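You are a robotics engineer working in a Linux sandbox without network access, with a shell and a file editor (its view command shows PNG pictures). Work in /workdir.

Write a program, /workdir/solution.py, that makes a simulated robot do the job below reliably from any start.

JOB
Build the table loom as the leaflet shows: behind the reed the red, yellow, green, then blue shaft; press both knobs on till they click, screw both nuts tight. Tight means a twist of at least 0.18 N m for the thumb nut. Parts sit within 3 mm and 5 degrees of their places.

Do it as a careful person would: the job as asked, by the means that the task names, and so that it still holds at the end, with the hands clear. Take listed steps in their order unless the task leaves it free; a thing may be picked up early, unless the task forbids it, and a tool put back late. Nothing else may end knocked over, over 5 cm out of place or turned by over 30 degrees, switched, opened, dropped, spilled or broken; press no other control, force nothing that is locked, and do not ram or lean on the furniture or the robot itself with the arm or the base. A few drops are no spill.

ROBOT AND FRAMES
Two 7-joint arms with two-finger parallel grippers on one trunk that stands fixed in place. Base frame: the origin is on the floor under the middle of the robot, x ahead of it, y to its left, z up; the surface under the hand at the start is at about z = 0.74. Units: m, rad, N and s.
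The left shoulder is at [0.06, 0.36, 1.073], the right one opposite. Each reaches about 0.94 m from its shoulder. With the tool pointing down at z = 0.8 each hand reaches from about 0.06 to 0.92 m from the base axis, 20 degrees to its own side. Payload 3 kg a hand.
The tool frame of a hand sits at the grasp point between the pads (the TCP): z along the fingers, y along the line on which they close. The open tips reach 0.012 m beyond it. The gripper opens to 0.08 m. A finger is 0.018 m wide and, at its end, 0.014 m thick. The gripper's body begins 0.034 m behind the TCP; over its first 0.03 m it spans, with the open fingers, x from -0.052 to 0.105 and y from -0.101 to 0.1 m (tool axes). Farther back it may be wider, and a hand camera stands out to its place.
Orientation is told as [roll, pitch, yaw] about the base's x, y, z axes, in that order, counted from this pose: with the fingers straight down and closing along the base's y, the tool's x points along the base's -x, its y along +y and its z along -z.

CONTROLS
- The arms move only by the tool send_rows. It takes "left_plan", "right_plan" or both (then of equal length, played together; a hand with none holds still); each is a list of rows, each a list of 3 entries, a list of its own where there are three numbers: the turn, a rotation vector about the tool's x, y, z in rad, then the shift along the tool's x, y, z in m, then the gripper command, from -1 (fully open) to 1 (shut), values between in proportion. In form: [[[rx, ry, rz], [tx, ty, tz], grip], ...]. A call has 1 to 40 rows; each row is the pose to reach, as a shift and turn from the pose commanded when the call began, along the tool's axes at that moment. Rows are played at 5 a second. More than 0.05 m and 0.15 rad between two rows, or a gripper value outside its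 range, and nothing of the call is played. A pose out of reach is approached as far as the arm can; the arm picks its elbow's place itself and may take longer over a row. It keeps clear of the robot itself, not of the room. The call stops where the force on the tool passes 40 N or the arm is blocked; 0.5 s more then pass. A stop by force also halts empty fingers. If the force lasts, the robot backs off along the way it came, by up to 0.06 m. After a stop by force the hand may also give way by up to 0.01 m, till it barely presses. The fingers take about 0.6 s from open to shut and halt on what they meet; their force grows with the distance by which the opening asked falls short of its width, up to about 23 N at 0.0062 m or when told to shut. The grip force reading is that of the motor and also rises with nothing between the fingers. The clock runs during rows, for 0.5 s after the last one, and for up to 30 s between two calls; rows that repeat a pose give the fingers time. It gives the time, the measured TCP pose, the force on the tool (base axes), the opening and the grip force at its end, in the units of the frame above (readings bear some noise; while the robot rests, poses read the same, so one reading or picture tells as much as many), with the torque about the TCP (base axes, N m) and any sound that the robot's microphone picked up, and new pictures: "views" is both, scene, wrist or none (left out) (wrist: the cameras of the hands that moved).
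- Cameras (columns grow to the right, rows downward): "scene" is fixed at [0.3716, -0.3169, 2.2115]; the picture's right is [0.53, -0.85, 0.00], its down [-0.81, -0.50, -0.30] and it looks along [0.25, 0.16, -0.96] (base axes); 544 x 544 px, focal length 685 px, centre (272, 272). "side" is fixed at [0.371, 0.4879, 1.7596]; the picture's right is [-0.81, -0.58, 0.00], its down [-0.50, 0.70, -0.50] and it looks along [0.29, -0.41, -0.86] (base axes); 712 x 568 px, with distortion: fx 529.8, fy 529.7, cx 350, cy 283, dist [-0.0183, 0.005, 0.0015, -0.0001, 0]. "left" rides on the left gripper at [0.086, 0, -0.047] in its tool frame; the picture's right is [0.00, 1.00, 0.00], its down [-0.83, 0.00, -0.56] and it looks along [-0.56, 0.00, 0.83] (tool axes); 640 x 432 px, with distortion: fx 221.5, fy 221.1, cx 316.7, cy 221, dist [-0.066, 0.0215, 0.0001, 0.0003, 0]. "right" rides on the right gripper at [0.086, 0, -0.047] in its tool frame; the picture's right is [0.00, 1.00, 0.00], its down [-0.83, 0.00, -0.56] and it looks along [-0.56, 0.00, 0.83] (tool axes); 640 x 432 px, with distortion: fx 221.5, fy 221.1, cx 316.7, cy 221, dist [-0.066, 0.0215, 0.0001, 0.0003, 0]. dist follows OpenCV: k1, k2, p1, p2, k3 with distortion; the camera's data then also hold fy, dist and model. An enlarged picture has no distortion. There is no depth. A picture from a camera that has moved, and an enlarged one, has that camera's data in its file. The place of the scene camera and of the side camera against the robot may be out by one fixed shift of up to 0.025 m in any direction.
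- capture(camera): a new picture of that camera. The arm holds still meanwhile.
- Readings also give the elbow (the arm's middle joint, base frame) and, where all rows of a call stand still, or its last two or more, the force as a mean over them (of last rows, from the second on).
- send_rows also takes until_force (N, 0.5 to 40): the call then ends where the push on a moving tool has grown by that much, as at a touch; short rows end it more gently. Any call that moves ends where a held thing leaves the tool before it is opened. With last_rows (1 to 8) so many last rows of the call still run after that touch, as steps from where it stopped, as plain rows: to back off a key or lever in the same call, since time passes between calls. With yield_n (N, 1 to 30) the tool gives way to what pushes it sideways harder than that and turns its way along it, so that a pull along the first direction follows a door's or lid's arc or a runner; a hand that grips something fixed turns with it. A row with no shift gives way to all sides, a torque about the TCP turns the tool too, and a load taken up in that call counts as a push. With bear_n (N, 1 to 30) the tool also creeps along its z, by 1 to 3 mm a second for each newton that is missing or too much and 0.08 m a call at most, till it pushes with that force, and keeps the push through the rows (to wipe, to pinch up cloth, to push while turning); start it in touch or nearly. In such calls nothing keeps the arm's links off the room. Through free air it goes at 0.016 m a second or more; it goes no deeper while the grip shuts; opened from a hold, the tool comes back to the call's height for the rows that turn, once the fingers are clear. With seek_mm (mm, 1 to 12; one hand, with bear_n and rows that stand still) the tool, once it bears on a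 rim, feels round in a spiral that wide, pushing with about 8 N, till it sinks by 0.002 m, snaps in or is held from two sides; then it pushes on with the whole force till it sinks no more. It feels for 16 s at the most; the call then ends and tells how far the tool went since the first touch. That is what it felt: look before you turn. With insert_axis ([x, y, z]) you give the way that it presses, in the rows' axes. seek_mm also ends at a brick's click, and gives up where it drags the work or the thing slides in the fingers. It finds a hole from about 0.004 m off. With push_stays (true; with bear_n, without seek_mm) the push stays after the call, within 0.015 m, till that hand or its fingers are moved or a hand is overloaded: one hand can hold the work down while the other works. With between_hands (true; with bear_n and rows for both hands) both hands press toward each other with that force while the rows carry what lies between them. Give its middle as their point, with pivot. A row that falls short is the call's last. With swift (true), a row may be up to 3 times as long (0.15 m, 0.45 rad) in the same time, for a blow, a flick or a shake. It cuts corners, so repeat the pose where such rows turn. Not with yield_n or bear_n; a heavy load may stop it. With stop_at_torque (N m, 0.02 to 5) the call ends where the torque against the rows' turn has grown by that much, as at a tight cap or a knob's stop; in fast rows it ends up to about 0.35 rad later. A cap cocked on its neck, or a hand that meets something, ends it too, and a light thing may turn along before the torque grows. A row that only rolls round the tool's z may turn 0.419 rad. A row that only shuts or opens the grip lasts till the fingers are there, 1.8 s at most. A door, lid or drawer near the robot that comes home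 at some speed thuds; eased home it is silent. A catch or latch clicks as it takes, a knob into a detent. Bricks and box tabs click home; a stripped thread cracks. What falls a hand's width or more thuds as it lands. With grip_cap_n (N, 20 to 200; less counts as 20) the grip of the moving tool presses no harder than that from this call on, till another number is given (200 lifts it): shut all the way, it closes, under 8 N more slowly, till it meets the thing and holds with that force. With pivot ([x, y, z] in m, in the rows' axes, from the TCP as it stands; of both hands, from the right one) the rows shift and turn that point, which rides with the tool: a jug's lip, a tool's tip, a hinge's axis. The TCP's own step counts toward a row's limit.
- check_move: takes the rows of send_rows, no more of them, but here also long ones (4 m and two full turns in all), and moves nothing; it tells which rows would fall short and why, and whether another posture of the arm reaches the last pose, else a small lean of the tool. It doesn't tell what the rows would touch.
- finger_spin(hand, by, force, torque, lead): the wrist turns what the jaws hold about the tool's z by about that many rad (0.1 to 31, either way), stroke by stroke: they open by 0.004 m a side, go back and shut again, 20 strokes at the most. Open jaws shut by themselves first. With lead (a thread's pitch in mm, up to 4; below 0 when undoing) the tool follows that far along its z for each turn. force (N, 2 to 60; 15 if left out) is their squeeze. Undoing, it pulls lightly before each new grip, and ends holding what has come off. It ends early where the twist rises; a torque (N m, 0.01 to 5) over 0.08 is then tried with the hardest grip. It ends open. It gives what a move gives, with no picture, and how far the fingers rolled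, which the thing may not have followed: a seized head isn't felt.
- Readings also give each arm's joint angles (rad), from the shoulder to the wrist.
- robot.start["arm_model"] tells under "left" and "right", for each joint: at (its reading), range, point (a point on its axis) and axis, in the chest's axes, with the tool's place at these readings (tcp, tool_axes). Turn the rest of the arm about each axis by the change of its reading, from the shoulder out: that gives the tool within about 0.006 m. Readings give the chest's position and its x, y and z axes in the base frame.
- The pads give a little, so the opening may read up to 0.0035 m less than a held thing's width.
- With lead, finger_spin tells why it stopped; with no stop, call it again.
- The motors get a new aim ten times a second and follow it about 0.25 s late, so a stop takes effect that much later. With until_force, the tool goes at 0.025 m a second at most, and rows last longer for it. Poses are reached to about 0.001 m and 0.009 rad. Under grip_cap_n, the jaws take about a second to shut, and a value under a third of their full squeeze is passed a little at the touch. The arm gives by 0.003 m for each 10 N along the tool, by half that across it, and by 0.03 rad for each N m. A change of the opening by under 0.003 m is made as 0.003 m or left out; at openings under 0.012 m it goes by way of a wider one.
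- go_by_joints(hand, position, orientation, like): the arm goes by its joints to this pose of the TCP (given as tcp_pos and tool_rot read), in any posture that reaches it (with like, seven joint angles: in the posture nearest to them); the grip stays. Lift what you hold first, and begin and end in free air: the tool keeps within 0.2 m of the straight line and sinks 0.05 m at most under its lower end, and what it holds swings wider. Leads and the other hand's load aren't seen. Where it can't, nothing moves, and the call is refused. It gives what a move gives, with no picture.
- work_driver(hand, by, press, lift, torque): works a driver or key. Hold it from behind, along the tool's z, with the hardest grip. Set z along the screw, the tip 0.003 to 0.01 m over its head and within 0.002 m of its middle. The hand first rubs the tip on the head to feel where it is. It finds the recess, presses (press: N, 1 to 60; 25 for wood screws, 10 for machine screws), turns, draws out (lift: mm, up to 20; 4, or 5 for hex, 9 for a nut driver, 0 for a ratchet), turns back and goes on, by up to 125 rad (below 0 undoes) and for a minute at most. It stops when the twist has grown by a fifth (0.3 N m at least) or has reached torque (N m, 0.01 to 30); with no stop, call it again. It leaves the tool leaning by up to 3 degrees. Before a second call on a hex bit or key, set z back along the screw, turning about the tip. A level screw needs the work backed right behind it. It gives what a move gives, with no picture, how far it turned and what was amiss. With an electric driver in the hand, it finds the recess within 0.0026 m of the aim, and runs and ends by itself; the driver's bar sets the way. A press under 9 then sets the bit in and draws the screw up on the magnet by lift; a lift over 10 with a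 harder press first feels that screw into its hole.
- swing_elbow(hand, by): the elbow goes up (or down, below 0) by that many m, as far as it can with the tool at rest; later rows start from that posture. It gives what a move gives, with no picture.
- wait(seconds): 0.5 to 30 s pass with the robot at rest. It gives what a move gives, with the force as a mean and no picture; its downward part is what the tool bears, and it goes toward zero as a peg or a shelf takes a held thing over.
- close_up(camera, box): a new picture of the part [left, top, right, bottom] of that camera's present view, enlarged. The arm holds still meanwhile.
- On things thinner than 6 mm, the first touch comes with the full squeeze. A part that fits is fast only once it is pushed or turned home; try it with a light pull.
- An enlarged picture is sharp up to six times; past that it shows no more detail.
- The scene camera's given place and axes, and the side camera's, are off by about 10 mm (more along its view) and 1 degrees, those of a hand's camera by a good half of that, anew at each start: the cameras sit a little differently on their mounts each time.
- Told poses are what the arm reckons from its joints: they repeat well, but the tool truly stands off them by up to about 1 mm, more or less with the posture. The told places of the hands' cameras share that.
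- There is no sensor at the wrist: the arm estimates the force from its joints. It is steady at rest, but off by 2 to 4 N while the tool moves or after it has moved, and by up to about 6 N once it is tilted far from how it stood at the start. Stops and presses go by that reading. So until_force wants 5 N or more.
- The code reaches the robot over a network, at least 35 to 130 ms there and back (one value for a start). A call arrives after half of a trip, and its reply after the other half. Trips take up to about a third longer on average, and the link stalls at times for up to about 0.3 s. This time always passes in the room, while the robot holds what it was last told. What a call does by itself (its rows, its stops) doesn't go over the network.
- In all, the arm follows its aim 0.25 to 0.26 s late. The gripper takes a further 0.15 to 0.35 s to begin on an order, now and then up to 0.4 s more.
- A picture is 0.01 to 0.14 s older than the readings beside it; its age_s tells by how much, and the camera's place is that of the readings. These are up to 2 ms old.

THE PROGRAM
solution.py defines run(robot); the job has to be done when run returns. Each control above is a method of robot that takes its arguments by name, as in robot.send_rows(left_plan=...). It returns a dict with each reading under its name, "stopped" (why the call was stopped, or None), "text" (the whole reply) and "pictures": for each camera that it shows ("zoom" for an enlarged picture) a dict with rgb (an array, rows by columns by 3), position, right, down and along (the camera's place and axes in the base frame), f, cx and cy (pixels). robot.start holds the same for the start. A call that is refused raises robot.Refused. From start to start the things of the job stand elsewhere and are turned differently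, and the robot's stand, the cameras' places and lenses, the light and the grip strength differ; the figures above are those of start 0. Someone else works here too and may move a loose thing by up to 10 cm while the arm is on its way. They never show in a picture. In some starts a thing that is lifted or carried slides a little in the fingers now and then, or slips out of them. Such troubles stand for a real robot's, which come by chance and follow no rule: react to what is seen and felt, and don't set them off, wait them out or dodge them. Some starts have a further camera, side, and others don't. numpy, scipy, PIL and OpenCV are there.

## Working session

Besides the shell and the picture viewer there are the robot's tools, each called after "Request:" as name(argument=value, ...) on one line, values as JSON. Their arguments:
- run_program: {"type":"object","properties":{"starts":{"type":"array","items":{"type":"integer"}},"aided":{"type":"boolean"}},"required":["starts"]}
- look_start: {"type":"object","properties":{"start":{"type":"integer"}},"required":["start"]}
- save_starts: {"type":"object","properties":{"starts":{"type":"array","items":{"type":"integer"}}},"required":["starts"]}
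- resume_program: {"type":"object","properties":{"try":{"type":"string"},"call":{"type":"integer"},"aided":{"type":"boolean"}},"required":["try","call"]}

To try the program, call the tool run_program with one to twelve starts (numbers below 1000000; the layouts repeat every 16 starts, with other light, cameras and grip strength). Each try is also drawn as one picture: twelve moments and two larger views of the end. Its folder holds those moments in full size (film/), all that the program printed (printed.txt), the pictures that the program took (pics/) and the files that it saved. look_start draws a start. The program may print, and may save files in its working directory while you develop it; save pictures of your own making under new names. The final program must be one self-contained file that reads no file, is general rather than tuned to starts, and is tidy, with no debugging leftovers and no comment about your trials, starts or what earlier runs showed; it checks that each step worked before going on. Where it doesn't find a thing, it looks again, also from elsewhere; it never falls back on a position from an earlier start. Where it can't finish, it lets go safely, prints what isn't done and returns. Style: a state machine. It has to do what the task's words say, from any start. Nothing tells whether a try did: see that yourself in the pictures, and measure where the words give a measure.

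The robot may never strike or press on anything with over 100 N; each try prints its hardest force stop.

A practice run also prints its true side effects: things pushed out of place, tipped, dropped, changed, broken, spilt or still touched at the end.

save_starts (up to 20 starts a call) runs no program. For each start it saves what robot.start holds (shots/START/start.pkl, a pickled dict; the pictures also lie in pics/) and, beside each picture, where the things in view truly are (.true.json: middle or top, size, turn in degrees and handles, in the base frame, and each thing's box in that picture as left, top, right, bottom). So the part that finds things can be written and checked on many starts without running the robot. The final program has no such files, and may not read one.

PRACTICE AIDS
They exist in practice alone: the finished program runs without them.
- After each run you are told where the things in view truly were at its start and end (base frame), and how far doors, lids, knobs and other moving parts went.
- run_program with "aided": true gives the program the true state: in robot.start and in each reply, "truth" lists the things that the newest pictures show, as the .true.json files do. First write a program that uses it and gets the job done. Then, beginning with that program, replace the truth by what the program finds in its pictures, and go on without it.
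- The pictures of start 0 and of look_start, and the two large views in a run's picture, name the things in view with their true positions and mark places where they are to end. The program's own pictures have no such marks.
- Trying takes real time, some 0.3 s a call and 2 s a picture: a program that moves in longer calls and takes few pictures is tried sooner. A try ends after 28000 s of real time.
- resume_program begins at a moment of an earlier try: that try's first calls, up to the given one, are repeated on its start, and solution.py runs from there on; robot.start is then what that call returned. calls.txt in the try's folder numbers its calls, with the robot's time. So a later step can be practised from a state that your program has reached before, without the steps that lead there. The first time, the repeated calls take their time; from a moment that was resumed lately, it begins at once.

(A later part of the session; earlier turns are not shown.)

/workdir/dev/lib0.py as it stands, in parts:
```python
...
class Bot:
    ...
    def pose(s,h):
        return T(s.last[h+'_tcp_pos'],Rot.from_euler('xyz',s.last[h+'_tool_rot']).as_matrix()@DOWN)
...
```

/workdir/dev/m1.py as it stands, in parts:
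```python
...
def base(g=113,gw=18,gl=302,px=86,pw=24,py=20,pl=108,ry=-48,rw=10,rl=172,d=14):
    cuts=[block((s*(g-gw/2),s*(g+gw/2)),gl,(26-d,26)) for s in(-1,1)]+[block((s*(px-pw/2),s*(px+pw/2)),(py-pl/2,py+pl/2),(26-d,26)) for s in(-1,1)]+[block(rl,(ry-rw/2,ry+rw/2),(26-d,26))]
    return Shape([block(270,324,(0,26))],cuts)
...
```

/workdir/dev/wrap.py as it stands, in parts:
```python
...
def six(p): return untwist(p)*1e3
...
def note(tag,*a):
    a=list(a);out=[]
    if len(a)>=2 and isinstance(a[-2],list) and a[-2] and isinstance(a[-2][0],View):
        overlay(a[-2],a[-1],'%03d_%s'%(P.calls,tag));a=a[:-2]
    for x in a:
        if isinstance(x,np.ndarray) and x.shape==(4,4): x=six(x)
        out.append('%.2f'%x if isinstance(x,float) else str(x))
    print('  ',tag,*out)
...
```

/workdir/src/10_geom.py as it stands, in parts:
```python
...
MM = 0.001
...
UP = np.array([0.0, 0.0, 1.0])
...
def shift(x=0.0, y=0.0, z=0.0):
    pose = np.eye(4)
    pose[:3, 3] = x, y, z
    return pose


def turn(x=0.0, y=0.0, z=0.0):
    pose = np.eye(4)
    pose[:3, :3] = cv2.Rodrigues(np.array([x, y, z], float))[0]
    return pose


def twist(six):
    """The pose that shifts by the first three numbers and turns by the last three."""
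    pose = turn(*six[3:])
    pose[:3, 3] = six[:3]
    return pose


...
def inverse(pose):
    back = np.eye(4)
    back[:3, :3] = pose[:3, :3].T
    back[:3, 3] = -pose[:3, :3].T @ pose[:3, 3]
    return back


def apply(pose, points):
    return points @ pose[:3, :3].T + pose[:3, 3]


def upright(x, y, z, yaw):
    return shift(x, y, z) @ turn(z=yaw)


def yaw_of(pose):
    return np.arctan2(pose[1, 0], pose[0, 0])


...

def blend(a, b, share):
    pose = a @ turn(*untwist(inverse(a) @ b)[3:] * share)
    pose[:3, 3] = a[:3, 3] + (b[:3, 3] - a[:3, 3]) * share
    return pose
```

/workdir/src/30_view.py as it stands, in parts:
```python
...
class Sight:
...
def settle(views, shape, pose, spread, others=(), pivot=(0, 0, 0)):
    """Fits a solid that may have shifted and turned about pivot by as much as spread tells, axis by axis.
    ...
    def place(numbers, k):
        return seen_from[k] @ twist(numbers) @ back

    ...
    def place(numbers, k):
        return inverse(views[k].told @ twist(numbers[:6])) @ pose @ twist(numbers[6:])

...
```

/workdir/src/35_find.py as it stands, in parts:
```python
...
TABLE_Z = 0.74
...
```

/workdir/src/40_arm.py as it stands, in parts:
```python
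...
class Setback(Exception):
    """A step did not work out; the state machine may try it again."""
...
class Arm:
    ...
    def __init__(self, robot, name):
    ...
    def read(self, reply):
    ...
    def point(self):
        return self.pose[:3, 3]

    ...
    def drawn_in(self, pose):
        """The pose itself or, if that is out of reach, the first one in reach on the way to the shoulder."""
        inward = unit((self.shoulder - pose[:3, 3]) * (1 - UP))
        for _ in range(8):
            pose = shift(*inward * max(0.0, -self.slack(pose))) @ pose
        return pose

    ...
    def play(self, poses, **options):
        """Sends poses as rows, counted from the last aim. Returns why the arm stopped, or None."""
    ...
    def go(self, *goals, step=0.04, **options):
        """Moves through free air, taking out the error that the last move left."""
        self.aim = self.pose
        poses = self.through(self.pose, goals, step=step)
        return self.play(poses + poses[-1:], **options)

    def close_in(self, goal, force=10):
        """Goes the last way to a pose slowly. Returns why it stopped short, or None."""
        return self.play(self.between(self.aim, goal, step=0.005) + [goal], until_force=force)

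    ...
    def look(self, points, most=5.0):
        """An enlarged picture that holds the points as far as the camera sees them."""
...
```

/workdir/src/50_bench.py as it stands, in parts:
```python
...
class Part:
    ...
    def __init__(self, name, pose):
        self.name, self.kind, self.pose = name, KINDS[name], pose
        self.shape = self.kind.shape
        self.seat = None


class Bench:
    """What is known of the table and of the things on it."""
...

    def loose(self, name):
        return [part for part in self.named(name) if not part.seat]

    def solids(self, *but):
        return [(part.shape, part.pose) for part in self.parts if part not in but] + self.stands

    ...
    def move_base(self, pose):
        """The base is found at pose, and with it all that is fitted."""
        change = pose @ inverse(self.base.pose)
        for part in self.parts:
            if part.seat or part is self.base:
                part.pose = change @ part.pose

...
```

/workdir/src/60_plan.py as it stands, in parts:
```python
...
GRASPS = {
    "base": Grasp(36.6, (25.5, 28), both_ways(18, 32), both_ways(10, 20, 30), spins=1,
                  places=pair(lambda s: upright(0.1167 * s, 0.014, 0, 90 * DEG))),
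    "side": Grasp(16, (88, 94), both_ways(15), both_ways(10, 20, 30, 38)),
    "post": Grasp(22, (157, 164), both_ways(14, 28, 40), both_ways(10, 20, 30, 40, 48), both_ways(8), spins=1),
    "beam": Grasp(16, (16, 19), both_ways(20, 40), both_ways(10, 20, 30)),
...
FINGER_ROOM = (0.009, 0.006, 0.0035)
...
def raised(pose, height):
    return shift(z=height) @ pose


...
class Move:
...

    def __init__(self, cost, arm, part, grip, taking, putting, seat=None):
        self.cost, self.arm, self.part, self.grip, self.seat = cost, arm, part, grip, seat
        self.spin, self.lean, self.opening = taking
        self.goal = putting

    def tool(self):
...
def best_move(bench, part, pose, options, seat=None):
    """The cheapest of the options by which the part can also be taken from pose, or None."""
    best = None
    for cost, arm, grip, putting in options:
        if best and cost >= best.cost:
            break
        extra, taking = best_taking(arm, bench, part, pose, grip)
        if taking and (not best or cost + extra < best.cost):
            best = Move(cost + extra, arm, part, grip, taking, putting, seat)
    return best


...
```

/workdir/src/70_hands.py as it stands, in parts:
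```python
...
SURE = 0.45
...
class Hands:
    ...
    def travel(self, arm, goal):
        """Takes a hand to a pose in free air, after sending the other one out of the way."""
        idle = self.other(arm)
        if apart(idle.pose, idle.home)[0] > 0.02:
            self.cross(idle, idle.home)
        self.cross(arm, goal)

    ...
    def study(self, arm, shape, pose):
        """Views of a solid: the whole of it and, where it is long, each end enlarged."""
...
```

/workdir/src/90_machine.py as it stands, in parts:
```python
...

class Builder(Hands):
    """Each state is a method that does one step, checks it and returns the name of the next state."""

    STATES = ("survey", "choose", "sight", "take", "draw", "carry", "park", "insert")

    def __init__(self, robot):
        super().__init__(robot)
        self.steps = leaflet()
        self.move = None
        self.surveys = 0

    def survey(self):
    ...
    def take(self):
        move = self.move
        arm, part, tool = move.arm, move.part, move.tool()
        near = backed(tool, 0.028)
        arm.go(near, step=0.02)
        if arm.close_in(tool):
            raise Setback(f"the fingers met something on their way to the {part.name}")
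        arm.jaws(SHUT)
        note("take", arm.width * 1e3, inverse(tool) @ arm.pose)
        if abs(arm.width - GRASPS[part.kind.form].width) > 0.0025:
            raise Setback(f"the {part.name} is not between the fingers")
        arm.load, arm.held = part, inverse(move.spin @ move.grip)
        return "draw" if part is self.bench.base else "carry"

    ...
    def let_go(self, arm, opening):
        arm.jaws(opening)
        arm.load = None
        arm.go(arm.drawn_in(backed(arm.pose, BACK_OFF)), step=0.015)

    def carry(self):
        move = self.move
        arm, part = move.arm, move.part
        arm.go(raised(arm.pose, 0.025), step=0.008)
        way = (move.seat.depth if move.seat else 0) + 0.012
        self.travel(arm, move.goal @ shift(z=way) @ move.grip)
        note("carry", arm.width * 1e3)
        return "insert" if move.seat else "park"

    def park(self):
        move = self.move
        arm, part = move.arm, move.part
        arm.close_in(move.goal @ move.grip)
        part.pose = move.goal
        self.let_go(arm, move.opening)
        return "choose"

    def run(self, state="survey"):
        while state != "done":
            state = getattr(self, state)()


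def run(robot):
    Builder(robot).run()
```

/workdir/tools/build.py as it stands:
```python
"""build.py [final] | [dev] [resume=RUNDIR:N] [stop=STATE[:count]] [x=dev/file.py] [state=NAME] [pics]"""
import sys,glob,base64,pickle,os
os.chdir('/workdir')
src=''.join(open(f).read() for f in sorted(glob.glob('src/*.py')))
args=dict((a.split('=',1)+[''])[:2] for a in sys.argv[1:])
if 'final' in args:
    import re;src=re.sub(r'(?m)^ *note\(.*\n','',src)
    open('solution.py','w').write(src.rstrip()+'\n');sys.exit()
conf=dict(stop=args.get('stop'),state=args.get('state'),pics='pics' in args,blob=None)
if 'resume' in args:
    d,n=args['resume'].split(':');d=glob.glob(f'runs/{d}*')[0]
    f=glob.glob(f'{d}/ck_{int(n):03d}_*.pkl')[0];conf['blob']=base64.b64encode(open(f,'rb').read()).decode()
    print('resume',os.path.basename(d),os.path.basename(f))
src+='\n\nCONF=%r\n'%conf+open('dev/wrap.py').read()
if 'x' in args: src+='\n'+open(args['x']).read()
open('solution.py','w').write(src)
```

Request:
resume_program(try="015_start1", call=103)

```text
start 1: the program ran to its end; ended at 286 s after 30 calls; force stops 0; side effects: loom side1 is still touched; picture: runs/017_start1/film.png
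truly, at the start (base frame, m): loom base middle [0.784, -0.063, 0.753], turned -92.0 degrees; loom side middle [0.788, 0.372, 0.79], turned -92.0 degrees; breast beam middle [0.839, 0.122, 0.753], turned -175.0 degrees; castle post middle [0.906, -0.457, 0.837], turned -95.0 degrees; loom side middle [0.737, 0.483, 0.79], turned -85.0 degrees; breast beam middle [0.759, 0.174, 0.753], turned 4.0 degrees; castle post middle [0.867, -0.557, 0.837], turned -68.0 degrees; cloth roller middle [0.588, -0.373, 0.761], turned 0.0 degrees; warp roller middle [0.662, -0.373, 0.761], turned 180.0 degrees; red heddle shaft middle [0.84, -0.34, 0.797], turned -90.0 degrees; yellow heddle shaft middle [0.756, -0.34, 0.797], turned -90.0 degrees; green heddle shaft middle [0.882, -0.34, 0.797], turned -90.0 degrees; blue heddle shaft middle [0.798, -0.34, 0.797], turned -90.0 degrees; loom reed middle [0.924, -0.34, 0.812], turned -90.0 degrees; reed cap middle [0.813, 0.244, 0.752], turned -2.0 degrees; castle top middle [0.83, 0.307, 0.748], turned -4.0 degrees
truly, at the end (base frame, m): loom base middle [0.612, -0.057, 0.752], turned -90.0 degrees; loom side middle [0.788, 0.372, 0.79], turned -92.0 degrees; breast beam middle [0.839, 0.122, 0.753], turned -175.0 degrees; castle post middle [0.906, -0.457, 0.837], turned -95.0 degrees; loom side middle [0.614, -0.167, 0.824], turned -91.0 degrees; breast beam middle [0.759, 0.174, 0.753], turned 4.0 degrees; castle post middle [0.867, -0.557, 0.837], turned -68.0 degrees; cloth roller middle [0.588, -0.373, 0.761], turned 0.0 degrees; warp roller middle [0.662, -0.373, 0.761], turned -180.0 degrees; red heddle shaft middle [0.84, -0.34, 0.797], turned -90.0 degrees; yellow heddle shaft middle [0.756, -0.34, 0.797], turned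 -90.0 degrees; green heddle shaft middle [0.882, -0.34, 0.797], turned -90.0 degrees; blue heddle shaft middle [0.798, -0.34, 0.797], turned -90.0 degrees; loom reed middle [0.924, -0.34, 0.812], turned -90.0 degrees; reed cap middle [0.813, 0.244, 0.752], turned -2.0 degrees; castle top middle [0.83, 0.307, 0.748], turned -4.0 degrees
[24] insert c103 t0 
A
    [ 1.2  0.   2.   1.5  0.7 -1.8]
    [ 0.1 -0.1 -0.  -8.5  0.6  7.2]
    [ 0.1 -0.   0.1 -0.5  2.7 -1.8]
    [ 0.1 -0.   0.1 -0.5  2.7 -1.8]
    [ 0.1 -0.   0.1  1.5 -6.3 -1.8]
    [ 0.  -0.3  0.1 -0.5  2.7 -1.8]
A
    [ 1.3 -0.3  2.  -1.7  3.1 -0.2]
    [ 0.3 -0.3  0.1 -1.7  3.1 -0.2]
    [ 0.3 -0.3  0.  -0.7 -5.9 -0.3]
    [-0.6  0.6  0.3 -2.7  5.1 -0.2]
    [ 0.4 -0.3 -0.8 -0.7 -5.9 -0.3]
    [ 0.2 -0.   0.6  3.3  1.1  1.8]
B 1 8
    [ 1.6 -0.8  2.1 -6.3  4.7  4.6]
    [ 0.9 -1.   2.2 -2.8 -0.7  2.2]
    [ 1.3 -1.   1.7 -5.4  2.3  1.9]
B 1 14
    [ 1.5 -0.4  1.8 -3.7  1.9  1.2]
    [ 1.2 -0.6  2.  -1.4  4.3  4.4]
    [ 1.8 -0.9  2.1 -1.5 -0.3  6.2]
B 2 14
    [ 1.8 -0.1  2.  -3.  -0.   5.7]
    [ 1.4 -0.3  2.  -4.5  5.9  5.3]
    [ 1.2 -0.8  2.1 -6.5  5.3  4.3]
B 2 24
    [ 1.2 -0.6  2.  -3.  -2.3  1.6]
    [ 1.5 -0.7  1.4 -5.4 -0.8  6.3]
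    [ 1.4 -0.4  1.9 -3.8 -2.1  0.4]
C
    [ 1.5 -0.3  1.8 -2.4 -1.2  5.6]
    [-0.2 -0.4  0.1  0.5 -1.2  0.6]
    [ 0.6  0.   0.2 -4.5  3.8 -4.4]
C
    [ 2.   0.   1.8 -2.3  3.7  4.9]
    [-0.8 -0.6 -0.1 -3.3 -3.2 -4.2]
    [-0.2  0.5  0.4  0.7  3.7 -0.1]
```

```bash
cd /workdir && cat > dev/x2.py <<'E'
def insert(self):
    move=self.move;arm,part,bench=move.arm,move.part,self.bench;base=bench.base;seat=move.seat
    local=inverse(base.pose)@move.goal
    def measure():
        V=[arm.look(apply(base.pose,base.shape.corners)),arm.look(apply(arm.pose@arm.held,part.shape.corners))]
        held=arm.pose@arm.held
        B,m=settle(V,base.shape,base.pose,np.array([.004,.004,.001,.002,.002,.02]),[(part.shape,held)])
        H,m2=settle(V,part.shape,held,np.array([.003,.001,.003,.003,.03,.01]),[],pivot=inverse(arm.held)[:3,3])
        note('fit',m,inverse(base.pose)@B,m2,inverse(held)@H)
        base.pose=B;arm.held=inverse(arm.pose)@H
    def where(): return inverse(base.pose@local)@arm.pose@arm.held
    measure()
    for dx,dy in((0,0),(0,1),(0,-1),(1,0),(-1,0),(0,2),(2,0)):
        G=base.pose@local@shift(dx*MM,dy*MM)
        T=G@shift(z=0.0185)@inverse(arm.held)
        for k in range(6):
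            arm.go(T,step=0.01)
            e=six(inverse(G)@arm.pose@arm.held)
            if max(abs(e[0]),abs(e[1])+abs(e[5])*.15)<0.35: break
        print('want',dx,dy,k+1,six(where()))
        s=arm.close_in(raised(arm.aim,-0.0185),force=7)
        print('   ->',six(where()),arm.force,arm.torque,s and s[:60])
        arm.go(raised(arm.pose,0.021-where()[2,3]),step=0.004)
        measure()
    return 'done'
Builder.insert=insert
E
python tools/build.py resume=015:24 x=dev/x2.py
```

```text
resume 015_start1 ck_024_insert_call103.pkl
```

Request:
resume_program(try="015_start1", call=103)

```text
start 1: the program ran to its end; ended at 276 s after 67 calls; force stops 0; side effects: loom side1 is still touched; picture: runs/018_start1/film.png
truly, at the start (base frame, m): loom base middle [0.784, -0.063, 0.753], turned -92.0 degrees; loom side middle [0.788, 0.372, 0.79], turned -92.0 degrees; breast beam middle [0.839, 0.122, 0.753], turned -175.0 degrees; castle post middle [0.906, -0.457, 0.837], turned -95.0 degrees; loom side middle [0.737, 0.483, 0.79], turned -85.0 degrees; breast beam middle [0.759, 0.174, 0.753], turned 4.0 degrees; castle post middle [0.867, -0.557, 0.837], turned -68.0 degrees; cloth roller middle [0.588, -0.373, 0.761], turned 0.0 degrees; warp roller middle [0.662, -0.373, 0.761], turned 180.0 degrees; red heddle shaft middle [0.84, -0.34, 0.797], turned -90.0 degrees; yellow heddle shaft middle [0.756, -0.34, 0.797], turned -90.0 degrees; green heddle shaft middle [0.882, -0.34, 0.797], turned -90.0 degrees; blue heddle shaft middle [0.798, -0.34, 0.797], turned -90.0 degrees; loom reed middle [0.924, -0.34, 0.812], turned -90.0 degrees; reed cap middle [0.813, 0.244, 0.752], turned -2.0 degrees; castle top middle [0.83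, 0.307, 0.748], turned -4.0 degrees
truly, at the end (base frame, m): loom base middle [0.612, -0.057, 0.752], turned -90.0 degrees; loom side middle [0.788, 0.372, 0.79], turned -92.0 degrees; breast beam middle [0.839, 0.122, 0.753], turned -175.0 degrees; castle post middle [0.906, -0.457, 0.837], turned -95.0 degrees; loom side middle [0.615, -0.169, 0.819], turned -90.0 degrees; breast beam middle [0.759, 0.174, 0.753], turned 4.0 degrees; castle post middle [0.867, -0.557, 0.837], turned -68.0 degrees; cloth roller middle [0.588, -0.373, 0.761], turned 0.0 degrees; warp roller middle [0.662, -0.373, 0.761], turned -180.0 degrees; red heddle shaft middle [0.84, -0.34, 0.797], turned -90.0 degrees; yellow heddle shaft middle [0.756, -0.34, 0.797], turned -90.0 degrees; green heddle shaft middle [0.882, -0.34, 0.797], turned -90.0 degrees; blue heddle shaft middle [0.798, -0.34, 0.797], turned -90.0 degrees; loom reed middle [0.924, -0.34, 0.812], turned -90.0 degrees; reed cap middle [0.813, 0.244, 0.752], turned -2.0 degrees; castle top middle [0.83, 0.307, 0.748], turned -4.0 degrees
[24] insert c103 t0 
   fit 0.72 [ 0.6 -2.5  0.1  3.  -0.4 -1.2] 0.98 [ 0.4  0.2 -0.2  0.1 -2.8 -3. ]
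want 0 0 6 [-0.5 -0.1 18.8  1.9  1.3 -3.9]
   -> [-0.   0.3  0.4  2.9 -1.7 -3.9] [-1.9  0.9  0. ] [-0.1 -0.   0.1] None
   fit 0.96 [-0.6 -0.1 -0.2  2.  -0.8 -1.1] 0.98 [ 0.1 -0.1  0.1 -0.  -1.7  1. ]
want 0 1 6 [-0.6  0.9 18.1 -5.4  3.6 -1.7]
   -> [-0.   0.3  9.9 -4.4 10.6 -1.7] [-0.3  1.  -3.8] [-0.3  0.  -0. ] stopped in row 4 (left hand): the force on the tool changed 
   fit 0.95 [-0.2 -0.3 -0.1  1.3 -0.5 -0.3] 0.99 [-0.6 -0.  -0.7  0.1  7.9 -0.3]
want 0 -1 1 [-0.1 -0.9 18.   0.2  3.8  1.3]
   -> [ 0.2 -0.9 -0.   0.2  0.8  0.3] [-1.8 -0.8 -0.5] [-0.1 -0.2  0.1] None
   fit 0.99 [ 0.1  0.1 -0.3  1.2 -0.3  0.7] 0.99 [ 0.2  0.1 -0.2  0.2 -6.4 -0.3]
want 1 0 6 [ 0.2  0.2 18.6  2.6  7.7  0.3]
   -> [-0.6 -0.2 15.4  2.6  9.7  0.3] [-0.1  1.6 -3.3] [-0.3  0.   0.1] stopped in row 3 (left hand): the force on the tool changed 
   fit 0.97 [ 0.3  0.9  0.   0.6 -0.3  2.9] 0.96 [  1.8  -0.2   0.1  -0.4 -15.8   1.1]
want -1 0 6 [-1.7  0.1 18.7  4.5  2.5 -1.6]
   -> [-1.1 -0.3 10.9 -3.5  7.5 -4.4] [-2.4 -0.3 -3.9] [-0.3 -0.2 -0.1] stopped in row 4 (left hand): the force on the tool changed 
   fit 0.86 [-0.6 -0.9 -0.2  1.2 -0.4 -7.3] 0.98 [-3.4 -0.   0.1  0.1 38.4  0.1]
want 0 2 6 [ 1.1  2.1 17.9 -1.  -6.9 -2.2]
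   -> [ 1.2  2.1 16.5 -1.  -6.9 -2.2] [ 0.  -0.2 -2.9] [-0.2  0.1  0.2] stopped in row 3 (left hand): the force on the tool changed 
   fit 0.75 [-0.5  0.1  0.   0.5 -0.5  1.2] 0.96 [-0.7  0.3 -0.3  0.7  7.8 -0.5]
want 2 0 6 [ 2.5 -0.1 18.3  0.3 -1.5  3. ]
   -> [ 3.  -1.   8.3 -1.8 -8.5  1. ] [-1.2  0.4 -0.5] [-0.1  0.1  0.1] stopped in row 4 (left hand): the force on the tool changed 
   fit 0.82 [-0.4 -0.2 -0.2  0.7 -0.2 -0.7] 0.94 [  4.1   0.   -0.4  -0.5 -45.8  -0.1]
```

```bash
cd /workdir && cat > dev/x2.py <<'E'
def insert(self):
    arm=self.move.arm
    A=arm.aim;arm.play([A,A]);T0=arm.pose
    print(P.last['left_tcp_pos'],P.last['left_tool_rot'])
    for axis,step in((0,.00025),(1,.00025),(4,.002),(5,.002)):
        out=[]
        for k in list(range(1,11))+list(range(9,-1,-1)):
            a=A@twist(np.eye(6)[axis]*step*k);arm.play([a]);out.append(six(inverse(T0)@arm.pose))
        out=np.array(out);print(axis,out[:,axis],'\n    others',np.abs(np.delete(out,axis,1)).max(0))
    return 'done'
Builder.insert=insert
E
python tools/build.py resume=015:24 x=dev/x2.py
```

```text
resume 015_start1 ck_024_insert_call103.pkl
```

Request:
resume_program(try="015_start1", call=103)

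```text
start 1: the program ran to its end; ended at 281 s after 81 calls; force stops 0; side effects: loom side1 is still touched; picture: runs/019_start1/film.png
truly, at the start (base frame, m): loom base middle [0.784, -0.063, 0.753], turned -92.0 degrees; loom side middle [0.788, 0.372, 0.79], turned -92.0 degrees; breast beam middle [0.839, 0.122, 0.753], turned -175.0 degrees; castle post middle [0.906, -0.457, 0.837], turned -95.0 degrees; loom side middle [0.737, 0.483, 0.79], turned -85.0 degrees; breast beam middle [0.759, 0.174, 0.753], turned 4.0 degrees; castle post middle [0.867, -0.557, 0.837], turned -68.0 degrees; cloth roller middle [0.588, -0.373, 0.761], turned 0.0 degrees; warp roller middle [0.662, -0.373, 0.761], turned 180.0 degrees; red heddle shaft middle [0.84, -0.34, 0.797], turned -90.0 degrees; yellow heddle shaft middle [0.756, -0.34, 0.797], turned -90.0 degrees; green heddle shaft middle [0.882, -0.34, 0.797], turned -90.0 degrees; blue heddle shaft middle [0.798, -0.34, 0.797], turned -90.0 degrees; loom reed middle [0.924, -0.34, 0.812], turned -90.0 degrees; reed cap middle [0.813, 0.244, 0.752], turned -2.0 degrees; castle top middle [0.83, 0.307, 0.748], turned -4.0 degrees
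truly, at the end (base frame, m): loom base middle [0.612, -0.057, 0.752], turned -90.0 degrees; loom side middle [0.788, 0.372, 0.79], turned -92.0 degrees; breast beam middle [0.839, 0.122, 0.753], turned -175.0 degrees; castle post middle [0.906, -0.457, 0.837], turned -95.0 degrees; loom side middle [0.613, -0.169, 0.824], turned -90.0 degrees; breast beam middle [0.759, 0.174, 0.753], turned 4.0 degrees; castle post middle [0.867, -0.557, 0.837], turned -68.0 degrees; cloth roller middle [0.588, -0.373, 0.761], turned 0.0 degrees; warp roller middle [0.662, -0.373, 0.761], turned -180.0 degrees; red heddle shaft middle [0.84, -0.34, 0.797], turned -90.0 degrees; yellow heddle shaft middle [0.756, -0.34, 0.797], turned -90.0 degrees; green heddle shaft middle [0.882, -0.34, 0.797], turned -90.0 degrees; blue heddle shaft middle [0.798, -0.34, 0.797], turned -90.0 degrees; loom reed middle [0.924, -0.34, 0.812], turned -90.0 degrees; reed cap middle [0.813, 0.244, 0.752], turned -2.0 degrees; castle top middle [0.83, 0.307, 0.748], turned -4.0 degrees
[24] insert c103 t0 
[0.6122, -0.1705, 0.862] [0.0, -0.002, -0.007]
0 [0.  0.  0.1 0.9 0.9 1.4 1.4 1.4 2.2 2.2 2.2 2.2 1.3 1.2 1.2 1.2 1.2 0.3 0.3 0.3] 
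    others [0.7 0.7 2.  2.  1. ]
1 [0.6 0.6 1.5 1.5 1.5 1.5 2.4 2.4 2.4 3.4 3.4 2.3 2.3 2.3 1.5 1.5 1.5 1.5 0.6 0.6] 
    others [0.3 0.3 2.  2.  0. ]
4 [ 2.  2.  7.  7.  7. 16. 16. 16. 16. 16. 16. 16. 16. 16. 16.  7.  7.  7.  7.  0.] 
    others [0.2 0.8 0.9 7.  0.1]
5 [-0. -0. -0. 11.  9.  9.  9. 19. 17. 17. 17. 17. 17.  9. 10. 10. 10. -0.  2.  2.] 
    others [0.1 0.7 0.7 7.  1. ]
```

```bash
cd /workdir && cat > dev/x2.py <<'E'
def insert(self):
    arm=self.move.arm
    A=arm.aim;arm.play([A,A]);T0=arm.pose
    for d in (np.array([.003,.003,-.003,.03,.03,.03]),np.array([0,0,-.004,0,0,0]),np.array([0,0,0,0,0,.03])):
        print('from',d*1e3)
        for k in range(7):
            a=A@twist(np.array([.0002,.0002,0,0,.002,.002])*k);arm.play([a@twist(d)]*3+[a]*2);print(k,six(inverse(T0)@arm.pose),six(inverse(a)@arm.pose))
    return 'done'
Builder.insert=insert
E
python tools/build.py resume=015:24 x=dev/x2.py
```

```text
resume 015_start1 ck_024_insert_call103.pkl
```

Request:
resume_program(try="015_start1", call=103)

```text
start 1: the program ran to its end; ended at 250 s after 22 calls; force stops 0; side effects: loom side1 is still touched; picture: runs/020_start1/film.png
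truly, at the start (base frame, m): loom base middle [0.784, -0.063, 0.753], turned -92.0 degrees; loom side middle [0.788, 0.372, 0.79], turned -92.0 degrees; breast beam middle [0.839, 0.122, 0.753], turned -175.0 degrees; castle post middle [0.906, -0.457, 0.837], turned -95.0 degrees; loom side middle [0.737, 0.483, 0.79], turned -85.0 degrees; breast beam middle [0.759, 0.174, 0.753], turned 4.0 degrees; castle post middle [0.867, -0.557, 0.837], turned -68.0 degrees; cloth roller middle [0.588, -0.373, 0.761], turned 0.0 degrees; warp roller middle [0.662, -0.373, 0.761], turned 180.0 degrees; red heddle shaft middle [0.84, -0.34, 0.797], turned -90.0 degrees; yellow heddle shaft middle [0.756, -0.34, 0.797], turned -90.0 degrees; green heddle shaft middle [0.882, -0.34, 0.797], turned -90.0 degrees; blue heddle shaft middle [0.798, -0.34, 0.797], turned -90.0 degrees; loom reed middle [0.924, -0.34, 0.812], turned -90.0 degrees; reed cap middle [0.813, 0.244, 0.752], turned -2.0 degrees; castle top middle [0.83, 0.307, 0.748], turned -4.0 degrees
truly, at the end (base frame, m): loom base middle [0.612, -0.057, 0.752], turned -90.0 degrees; loom side middle [0.788, 0.372, 0.79], turned -92.0 degrees; breast beam middle [0.839, 0.122, 0.753], turned -175.0 degrees; castle post middle [0.906, -0.457, 0.837], turned -95.0 degrees; loom side middle [0.612, -0.168, 0.824], turned -91.0 degrees; breast beam middle [0.759, 0.174, 0.753], turned 4.0 degrees; castle post middle [0.867, -0.557, 0.837], turned -68.0 degrees; cloth roller middle [0.588, -0.373, 0.761], turned 0.0 degrees; warp roller middle [0.662, -0.373, 0.761], turned -180.0 degrees; red heddle shaft middle [0.84, -0.34, 0.797], turned -90.0 degrees; yellow heddle shaft middle [0.756, -0.34, 0.797], turned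 -90.0 degrees; green heddle shaft middle [0.882, -0.34, 0.797], turned -90.0 degrees; blue heddle shaft middle [0.798, -0.34, 0.797], turned -90.0 degrees; loom reed middle [0.924, -0.34, 0.812], turned -90.0 degrees; reed cap middle [0.813, 0.244, 0.752], turned -2.0 degrees; castle top middle [0.83, 0.307, 0.748], turned -4.0 degrees
[24] insert c103 t0 
from [ 3.  3. -3. 30. 30. 30.]
0 [ 0.   0.5 -0.5 -7.   0.  -0. ] [ 1.2 -0.2  2.2 -5.4 -0.9  2.1]
1 [ 0.7  0.3 -1.  -7.  -0.   5. ] [ 1.7 -0.6  1.7 -5.4 -2.9  5.1]
2 [ 0.4  1.2 -0.7 -3.   7.   5. ] [ 1.2  0.1  2.  -1.4  2.1  3.1]
3 [ 0.7  1.  -1.  -5.   7.   5. ] [ 1.3 -0.3  1.7 -3.4  0.1  1.1]
4 [ 1.5  1.4 -0.1 -2.  13.   9. ] [ 1.9 -0.1  2.6 -0.5  4.1  3.1]
5 [ 1.6  1.1 -0.3 -2.   9.   9. ] [ 1.8 -0.6  2.4 -0.5 -1.9  1.1]
6 [ 1.9  2.1 -0.1 -4.1 12.  16. ] [ 1.9  0.2  2.6 -2.6 -0.9  6.1]
from [ 0.  0. -4.  0.  0.  0.]
0 [ 0.1  0.2 -0.8 -3.   4.   0. ] [ 1.3 -0.5  1.9 -1.4  3.1  2.1]
1 [ 0.1  0.2 -0.5 -3.   4.   0. ] [ 1.1 -0.7  2.2 -1.4  1.1  0.1]
2 [ 0.3  0.7 -0.1 -3.   4.   0. ] [ 1.1 -0.4  2.6 -1.4 -0.9 -1.9]
3 [ 0.5  0.7 -0.8 -3.   4.   0. ] [ 1.1 -0.6  1.9 -1.4 -2.9 -3.9]
4 [ 0.3  0.6 -1.2 -3.  14.   9. ] [ 0.7 -0.9  1.5 -1.5  5.1  3.1]
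5 [ 1.2  1.4 -0.7 -3.  14.   9. ] [ 1.4 -0.3  2.  -1.5  3.1  1.1]
6 [ 1.3  1.4 -0.6 -3.  14.   9. ] [ 1.3 -0.5  2.1 -1.5  1.1 -0.9]
from [ 0.  0.  0.  0.  0. 30.]
0 [-0.3  0.6 -0.6 -3.   5.   0. ] [ 0.9 -0.1  2.1 -1.4  4.1  2.1]
1 [ 0.2  0.9 -0.1 -3.   7.   1. ] [ 1.2 -0.   2.6 -1.4  4.1  1.1]
2 [ 0.4  0.8 -0.9 -3.   7.   1. ] [ 1.2 -0.3  1.8 -1.4  2.1 -0.9]
3 [ 0.4  0.7 -0.8 -5.   7.   7. ] [ 1.  -0.6  1.9 -3.5  0.1  3.1]
4 [ 1.2  0.9 -0.5 -5.   9.   9. ] [ 1.6 -0.6  2.2 -3.5  0.1  3.1]
5 [ 1.   1.6 -0.4 -5.   9.  10. ] [ 1.2 -0.1  2.3 -3.5 -1.9  2.1]
6 [ 0.9  1.7 -0.2 -5.   9.  10. ] [ 0.9 -0.2  2.5 -3.5 -3.9  0.1]
```

```bash
cd /workdir
python - <<'E'
p='/workdir/src/40_arm.py';s=open(p).read()
s=s.replace('''    def close_in(self''','''    def centre(self, point, goal):
        """Shifts the tool until a point that rides with it lies on the z axis of goal, as nearly as the arm steps."""
        for _ in range(4):
            off = apply(inverse(goal) @ self.pose, point)[:2]
            if np.abs(off).max() < 0.0005:
                return
            self.play([shift(*goal[:3, :2] @ (-off * (np.abs(off) > 0.0003))) @ self.aim])

    def close_in(self''')
open(p,'w').write(s)
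p='/workdir/src/50_bench.py';s=open(p).read()
s=s.replace('''        self.seat = None


class Bench''','''        self.seat, self.place = None, None


class Bench''')
s=s.replace('''    def loose(self, name):''','''    def hosts(self, seat):
        return [part for part in self.parts if part.seat and part.seat.name in seat.hosts]

    def actual(self, seat, place):
        """Where a place in the base's frame is to be found, as the hosts of its seat stand."""
        moved = [inverse(self.base.pose) @ host.pose @ inverse(host.place) for host in self.hosts(seat)]
        if len(moved) == 2:
            mouth = apply(place, seat.depth * UP)
            touch = np.array([(host.place[0, 3], *mouth[1:]) for host in self.hosts(seat)])
            off = np.array([apply(change, point) for change, point in zip(moved, touch)]) - touch
            yaw = (off[1, 1] - off[0, 1]) / (touch[1, 0] - touch[0, 0])
            moved = [shift(*mouth + off.mean(0)) @ turn(z=yaw) @ shift(*-mouth)]
        return self.base.pose @ (moved or [np.eye(4)])[0] @ place

    def loose(self, name):''')
open(p,'w').write(s)
p='/workdir/src/70_hands.py';s=open(p).read()
s=s.rstrip()+'''

    def feel(self, arm, views):
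        """Measures how the load sits between the fingers. Returns how well it is seen."""
        part, best = arm.load, (None, 0)
        others = self.bench.solids(part)
        for play in (0.003, 0.009):
            spread = np.array([play, 0.0005, play, 0.002, 10 * play, 0.004 * (not part.kind.round)])
            fit = settle(views, part.shape, arm.pose @ arm.held, spread, others, inverse(arm.held)[:3, 3])
            best = max(best, fit, key=lambda fit: fit[1])
            if best[1] > 0.65:
                break
        note("held", best[1], inverse(arm.pose @ arm.held) @ best[0] if best[1] else None)
        if best[1] > SURE:
            arm.held = inverse(arm.pose) @ best[0]
        part.pose = arm.pose @ arm.held
        return best[1]

    def gauge(self, views, seat):
        """Measures where the base and the hosts of a seat stand. Returns how well the worst of them is seen."""
        bench, base = self.bench, self.bench.base
        level = upright(*base.pose[:2, 3], TABLE_Z, yaw_of(base.pose))
        spread = np.array([0.004, 0.004, 0.001, 0.003, 0.003, 0.02])
        pose, merit = settle(views, base.shape, level, spread, bench.solids(base))
        note("base", merit, inverse(base.pose) @ pose)
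        if merit > SURE:
            bench.move_base(pose)
        merits = []
        for host in bench.hosts(seat):
            spread = np.array([0.0025, 0.001, 0.0005, 0.012, 0.004, 0.006] if host.kind.form == "roller" else [0.001, 0.001, 0.0005, 0.012, 0.004, 0.006])
            pose, seen = settle(views, host.shape, base.pose @ host.place, spread, bench.solids(host))
            note("host", seen, inverse(base.pose @ host.place) @ pose)
            host.pose = pose if seen > SURE else host.pose
            merits.append(seen)
        return min(merits or [merit])
'''
open(p,'w').write(s+'\n\n')
p='/workdir/src/60_plan.py';s=open(p).read()
s=s.replace('''    def __init__(self, cost, arm, part, grip, taking, putting, seat=None):
''','''    def __init__(self, cost, arm, part, grip, taking, putting, place, seat=None):
''').replace("        self.goal = putting\n","        self.goal, self.place = putting, place\n").replace("taking, putting, seat)\n    return best","taking, putting, inverse(bench.base.pose) @ putting, seat)\n    return best")
open(p,'w').write(s)
p='/workdir/src/90_machine.py';s=open(p).read()
s=s.replace("inverse(move.spin @ move.grip)","inverse(move.grip)")
s=s.replace('"park", "insert")','"park", "aim", "insert", "release", "press", "screw")')
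s=s.replace('''        way = (move.seat.depth if move.seat else 0) + 0.012
        self.travel(arm, move.goal @ shift(z=way) @ move.grip)
        note("carry", arm.width * 1e3)
        return "insert" if move.seat else "park"
''','''        way = (move.seat.depth if move.seat else 0) + 0.012
        self.travel(arm, move.goal @ shift(z=way) @ move.grip)
        note("carry", arm.width * 1e3)
        self.attempts = 0
        return "aim" if move.seat else "park"

    def aim(self):
        move, bench = self.move, self.bench
        arm, part, seat = move.arm, move.part, move.seat
        arm.go(arm.drawn_in(move.goal @ shift(z=seat.depth + 0.035) @ inverse(arm.held)), step=0.015)
        mouth = move.goal @ shift(z=seat.depth)
        views = [arm.look(apply(bench.base.pose @ shift(z=0.05), 2 * bench.base.shape.corners))]
        views += [arm.look(apply(mouth, around((x, 0, 0), 0.045))) for x in part.shape.bounds[:, 0].clip(-0.1, 0.1)[:2 - part.kind.round]]
        self.feel(arm, views)
        self.gauge(views, seat)
        note("aim", views, bench.solids()[:1] + [(p.shape, p.pose) for p in bench.parts if p.seat or p is part])
        move.goal = bench.actual(seat, move.place)
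        return {"knob": "press", "nut": "screw"}.get(part.name, "insert")

    def sink(self, depth):
        """Lowers the load along the seat's axis to depth above its place. Returns the heights of its two ends."""
        move = self.move
        arm, part = move.arm, move.part
        height = (inverse(move.goal) @ arm.pose @ arm.held)[2, 3]
        stopped = arm.close_in(shift(*move.goal[:3, 2] * (depth - height)) @ arm.aim, 7)
        views = [arm.look(apply(arm.pose @ arm.held, part.shape.corners))]
        self.feel(arm, views)
        ends = apply(inverse(move.goal) @ part.pose, part.shape.bounds * (1, 0, 0))[:, 2]
        note("sink", bool(stopped), inverse(move.goal) @ part.pose, ends * 1e3, arm.force)
        return ends

    def insert(self):
        move = self.move
        arm, part, seat = move.arm, move.part, move.seat
        goal = move.goal @ shift(*NUDGES[self.attempts % len(NUDGES)])
        self.attempts += 1
        arm.go(goal @ shift(z=seat.depth + 0.003) @ inverse(arm.held), step=0.008)
        arm.centre(arm.held[:3, 3], goal)
        note("over", inverse(move.goal) @ arm.pose @ arm.held)
        for depth in sorted({max(seat.depth - 0.004, seat.drop), seat.drop}, reverse=True):
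            if self.sink(depth - 0.0005).max() > depth + 0.0015:
                if self.attempts > 8:
                    raise Setback(f"the {seat.name} does not go in")
                arm.go(shift(*move.goal[:3, 2] * (seat.depth + 0.004)) @ shift(*-move.goal[:3, 2] * (inverse(move.goal) @ part.pose)[2, 3]) @ arm.pose, step=0.005)
                return "aim"
        return "release"

    def release(self):
        move, bench = self.move, self.bench
        arm, part, seat = move.arm, move.part, move.seat
        self.let_go(arm, GRASPS[part.kind.form].width + 2 * FINGER_ROOM[-1])
        part.pose, part.seat, part.place, seat.part = move.goal, seat, move.place, part
        views = self.study(arm, part.shape, part.pose)
        part.pose, merit = settle(views, part.shape, part.pose, np.array([0.002, 0.001, 0.002, 0.012, 0.02, 0.006]), bench.solids(part))
        note("seated", merit, inverse(move.goal) @ part.pose, views, [(part.shape, part.pose)])
        return "choose"
''')
s=s.replace('''class Builder(Hands):''','''NUDGES = np.array([(0, 0), (0, 0), (0, 0.8), (0, -0.8), (0.8, 0), (-0.8, 0)]) * MM


class Builder(Hands):''')
open(p,'w').write(s)
p='/workdir/src/10_geom.py';s=open(p).read()
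s=s.replace('''def blend(''','''def around(point, half):
    """The corners of a cube about a point."""
    return np.array(list(itertools.product((-half, half), repeat=3))) + point


def blend(''')
open(p,'w').write(s)
E
cat > dev/x3.py <<'E'
_l=loads
def loads(b,r):
    o=_l(b,r)
    for p in o[0].bench.parts:
        if not hasattr(p,'place'): p.place=None
    return o
E
python tools/build.py resume=015:20 stop=press x=dev/x3.py
```

```text
resume 015_start1 ck_020_choose_call93.pkl
```

Request:
resume_program(try="015_start1", call=93)

```text
start 1: the program ran to its end; ended at 330 s after 108 calls; force stops 0; side effects: loom knob1 is still touched; picture: runs/021_start1/film.png
truly, at the start (base frame, m): loom base middle [0.784, -0.063, 0.753], turned -92.0 degrees; loom side middle [0.788, 0.372, 0.79], turned -92.0 degrees; breast beam middle [0.839, 0.122, 0.753], turned -175.0 degrees; castle post middle [0.906, -0.457, 0.837], turned -95.0 degrees; loom side middle [0.737, 0.483, 0.79], turned -85.0 degrees; breast beam middle [0.759, 0.174, 0.753], turned 4.0 degrees; castle post middle [0.867, -0.557, 0.837], turned -68.0 degrees; cloth roller middle [0.588, -0.373, 0.761], turned 0.0 degrees; warp roller middle [0.662, -0.373, 0.761], turned 180.0 degrees; red heddle shaft middle [0.84, -0.34, 0.797], turned -90.0 degrees; yellow heddle shaft middle [0.756, -0.34, 0.797], turned -90.0 degrees; green heddle shaft middle [0.882, -0.34, 0.797], turned -90.0 degrees; blue heddle shaft middle [0.798, -0.34, 0.797], turned -90.0 degrees; loom reed middle [0.924, -0.34, 0.812], turned -90.0 degrees; reed cap middle [0.813, 0.244, 0.752], turned -2.0 degrees; castle top middle [0.83, 0.307, 0.748], turned -4.0 degrees
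truly, at the end (base frame, m): loom base middle [0.612, -0.057, 0.752], turned -90.0 degrees; loom side middle [0.613, 0.056, 0.799], turned -90.0 degrees; breast beam middle [0.839, 0.122, 0.753], turned -175.0 degrees; castle post middle [0.906, -0.457, 0.837], turned -95.0 degrees; loom side middle [0.611, -0.17, 0.799], turned -90.0 degrees; breast beam middle [0.759, 0.174, 0.753], turned 4.0 degrees; castle post middle [0.867, -0.557, 0.837], turned -68.0 degrees; cloth roller middle [0.52, -0.064, 0.817], turned 0.0 degrees; warp roller middle [0.704, -0.065, 0.819], turned 179.0 degrees; red heddle shaft middle [0.84, -0.34, 0.797], turned -90.0 degrees; yellow heddle shaft middle [0.756, -0.34, 0.797], turned -90.0 degrees; green heddle shaft middle [0.882, -0.34, 0.797], turned -90.0 degrees; blue heddle shaft middle [0.798, -0.34, 0.797], turned -90.0 degrees; loom reed middle [0.924, -0.34, 0.812], turned -90.0 degrees; reed cap middle [0.813, 0.244, 0.752], turned -2.0 degrees; castle top middle [0.83, 0.307, 0.748], turned -4.0 degrees
carry c124 t234 
   carry 16.10
[31] aim c126 t239 
   held 0.94 [ 0.6  0.3 -0.5 -0.  -5.6 -0.4]
   base 0.95 [-0.5 -0.1 -0.2 -0.   2.  -0.6]
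   aim
[32] insert c130 t240 
   over [ 0.4 -0.  18.6  1.9  1.6  2. ]
   held 0.96 [ 0.1 -0.2  0.6  0.2 -1.4 -0.8]
   sink False [ 0.4 -0.2 11.9  0.1  0.2  1.2] [11.9 11.9] [ 0.7  1.1 -3.5]
   held 0.97 [-0.  -0.1 -0.3  0.2 -3.2 -1.4]
   sink False [ 0.4 -0.3  0.1  0.3 -4.1 -0.1] [-0.5  0.7] [-1.4  0.8 -2.8]
[33] release c135 t246 
   seated 0.96 [ 0.5 -0.1 -0.3 -0.3 -5.5  0.5]
[34] choose c140 t249 
[35] sight c140 t249 warp roller r
   sight 0.69 [ 0.  -0.4 -0.   0.  -0.3 -0.7]
[36] take c145 t259 
   take 30.10 [ 0.1  0.   0.2  3.7 -1.7  3.3]
[37] carry c148 t264 
   carry 30.10
[38] aim c150 t270 
   held 0.83 [ 0.3  0.3  0.9  0.  -2.8  3.1]
   base 0.91 [ 0.   1.5 -0.4 -2.1 -2.6  1.1]
   host 0.61 [-0.1 -0.2 -0.   2.9 -0.1 -1.2]
   host 0.92 [-0.2  0.6 -0.4  8.3 -3.6 -1.6]
   aim
[39] insert c154 t271 
   over [-0.1  0.  39.4  2.9  2.7 -7.5]
   held 0.85 [ 0.1 -0.2 -0.3 -0.   1.8  2.4]
   sink False [-0.1 -0.3 31.2  2.9  5.5 -5.2] [31.9 30.4] [-0.3 -1.9 -0.7]
   held 0.87 [-0.4  0.5 -0.2  0.1 -5.2 -0.5]
   sink False [-0.2 -0.   0.6  3.  -0.6 -3.7] [0.5 0.7] [-1.5 -1.4  3.7]
[40] release c159 t277 
   seated 0.93 [-0.4 -0.   0.5 -0.  -0.6 -4.3]
[41] choose c164 t281 
[42] sight c164 t281 cloth roller r
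   sight 0.56 [ 0.2 -0.1 -0.2  0.  -0.7  1.1]
[43] take c168 t285 
   take 30.10 [-0.   0.2 -0.4 -0.  -2.9 -1.4]
[44] carry c171 t291 
   carry 30.10
[45] aim c173 t296 
   held 0.85 [ 0.6  0.1 -0.2  0.  -3.1 -1.1]
   base 0.92 [ 0.3 -0.   0.1  1.7  1.3  1.2]
   host 0.57 [ 0.  -0.1  0.  -1.  -0.   0.7]
   host 0.95 [ 0.1 -0.2 -0.   0.5 -5.1  2.1]
   aim
[46] insert c177 t298 
   over [-0.2 -0.7 39.1 -1.8 -4.8 -0.9]
   held 0.81 [-0.1  0.6 -0.1  0.  -2.   0.4]
   sink False [-0.1  0.3 31.6 -1.8 -6.8 -0.5] [30.7 32.5] [ 0.  -0.1 -0.1]
   held 0.87 [ 0.5 -0.1  0.8 -0.  -3.5  2.5]
   sink False [ 0.7  0.2  0.4 -1.8 -6.3  1. ] [-0.4  1.3] [-0.8 -2.   0.6]
[47] release c186 t307 
   seated 0.93 [-0.8 -0.  -1.  -0.   3.6 -0.9]
[48] choose c191 t310 
[49] sight c191 t310 warp knob r
   sight 0.98 [-0.6  0.4 -0.6 -0.   0.  -0. ]
[50] take c193 t315 
   take 32.90 [-0.1 -0.3 -0.   6.7  1.6  0.3]
[51] carry c196 t321 
   carry 32.90
[52] aim c198 t329 
   held 0.93 [  0.5  -0.3  -0.9  -0.  -15.4   0. ]
   base 0.94 [ 2.4 -3.6  0.5  0.1  1.3 20.5]
   host 0.00 [-2.5  0.   0.   0.   0.   0. ]
   aim
STOP at 53 press call 201
```

```bash
cd /workdir && head -30 runs/021_start1/printed.txt; ls runs/021_start1/ runs/021_start1/film; python - <<'E'
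from PIL import Image
import glob
a=Image.open('runs/021_start1/ov_201_aim.jpg');b=Image.open('runs/021_start1/ov_154_aim.jpg')
M=Image.new('RGB',(1920,864));M.paste(a,(0,0));M.paste(b,(0,432))
c=Image.open(sorted(glob.glob('runs/021_start1/film/*'))[-1]);M.paste(c.resize((640,432)),(1280,0));M.save('tmp/m.jpg')
E
```

```text
[20] choose c93 t0 
[21] sight c93 t0 right side l
   sight 0.90 [ 0.1 -0.3 -0.4 -0.   0.1  2.4]
[22] take c98 t201 
   take 16.10 [ 0.1  0.   0.6 -0.8 -0.  -4.9]
[23] carry c101 t206 
   carry 16.10
[24] aim c103 t214 
   held 0.99 [ 0.4  0.   0.5 -0.2 -5.  -1.9]
   base 0.91 [ 0.5 -2.7  0.2  3.1 -2.5 -2. ]
   aim
[25] insert c107 t216 
   over [ 0.4 -0.3 19.3 -2.2 -2.8 -1. ]
   held 0.99 [ 0.1 -0.   0.2  0.   1.7  0. ]
   sink False [-0.  -0.1 11.9 -2.2 -1.  -1. ] [11.8 12.1] [-1.3  2.  -2.4]
   held 0.97 [ 0.1  0.1 -0.1 -0.  -1.1  0.2]
   sink False [ 0.5  0.2 -0.3 -1.2 -6.1 -0.9] [-1.2  0.6] [-1.  -0.3 -1.4]
[26] release c112 t221 
   seated 0.92 [ 0.5  0.1 -0.8  0.1 -5.1 -0.6]
[27] choose c117 t224 
[28] sight c117 t224 left side l
   sight 0.94 [-0.  -0.4 -0.   0.2  0.2 -0.2]
[29] take c121 t228 
   take 16.10 [ 0.1 -0.  -0.  -0.3  3.3 -1.3]
[30] carry c124 t234 
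   carry 16.10
[31] aim c126 t239 
   held 0.94 [ 0.6  0.3 -0.5 -0.  -5.6 -0.4]
   base 0.95 [-0.5 -0.1 -0.2 -0.   2.  -0.6]
   aim
runs/021_start1/:
calls.txt
ck_020_choose_call93.pkl
ck_021_sight_call93.pkl
ck_022_take_call98.pkl
ck_023_carry_call101.pkl
ck_024_aim_call103.pkl
ck_025_insert_call107.pkl
ck_026_release_call112.pkl
ck_027_choose_call117.pkl
ck_028_sight_call117.pkl
ck_029_take_call121.pkl
ck_030_carry_call124.pkl
ck_031_aim_call126.pkl
ck_032_insert_call130.pkl
ck_033_release_call135.pkl
ck_034_choose_call140.pkl
ck_035_sight_call140.pkl
ck_036_take_call145.pkl
ck_037_carry_call148.pkl
ck_038_aim_call150.pkl
ck_039_insert_call154.pkl
ck_040_release_call159.pkl
ck_041_choose_call164.pkl
ck_042_sight_call164.pkl
ck_043_take_call168.pkl
ck_044_carry_call171.pkl
ck_045_aim_call173.pkl
ck_046_insert_call177.pkl
ck_047_release_call186.pkl
ck_048_choose_call191.pkl
ck_049_sight_call191.pkl
ck_050_take_call193.pkl
ck_051_carry_call196.pkl
ck_052_aim_call198.pkl
ck_053_press_call201.pkl
film
film.png
ov_098_sight.jpg
ov_107_aim.jpg
ov_117_seated.jpg
ov_121_sight.jpg
ov_130_aim.jpg
ov_140_seated.jpg
ov_145_sight.jpg
ov_154_aim.jpg
ov_164_seated.jpg
ov_168_sight.jpg
ov_177_aim.jpg
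ov_191_seated.jpg
ov_193_sight.jpg
ov_201_aim.jpg
pics
printed.txt
solution.py

runs/021_start1/film:
00_0s.png
01_20s.png
02_33s.png
03_57s.png
04_79s.png
05_128s.png
06_148s.png
07_183s.png
08_216s.png
09_255s.png
10_285s.png
11_330s.png
```

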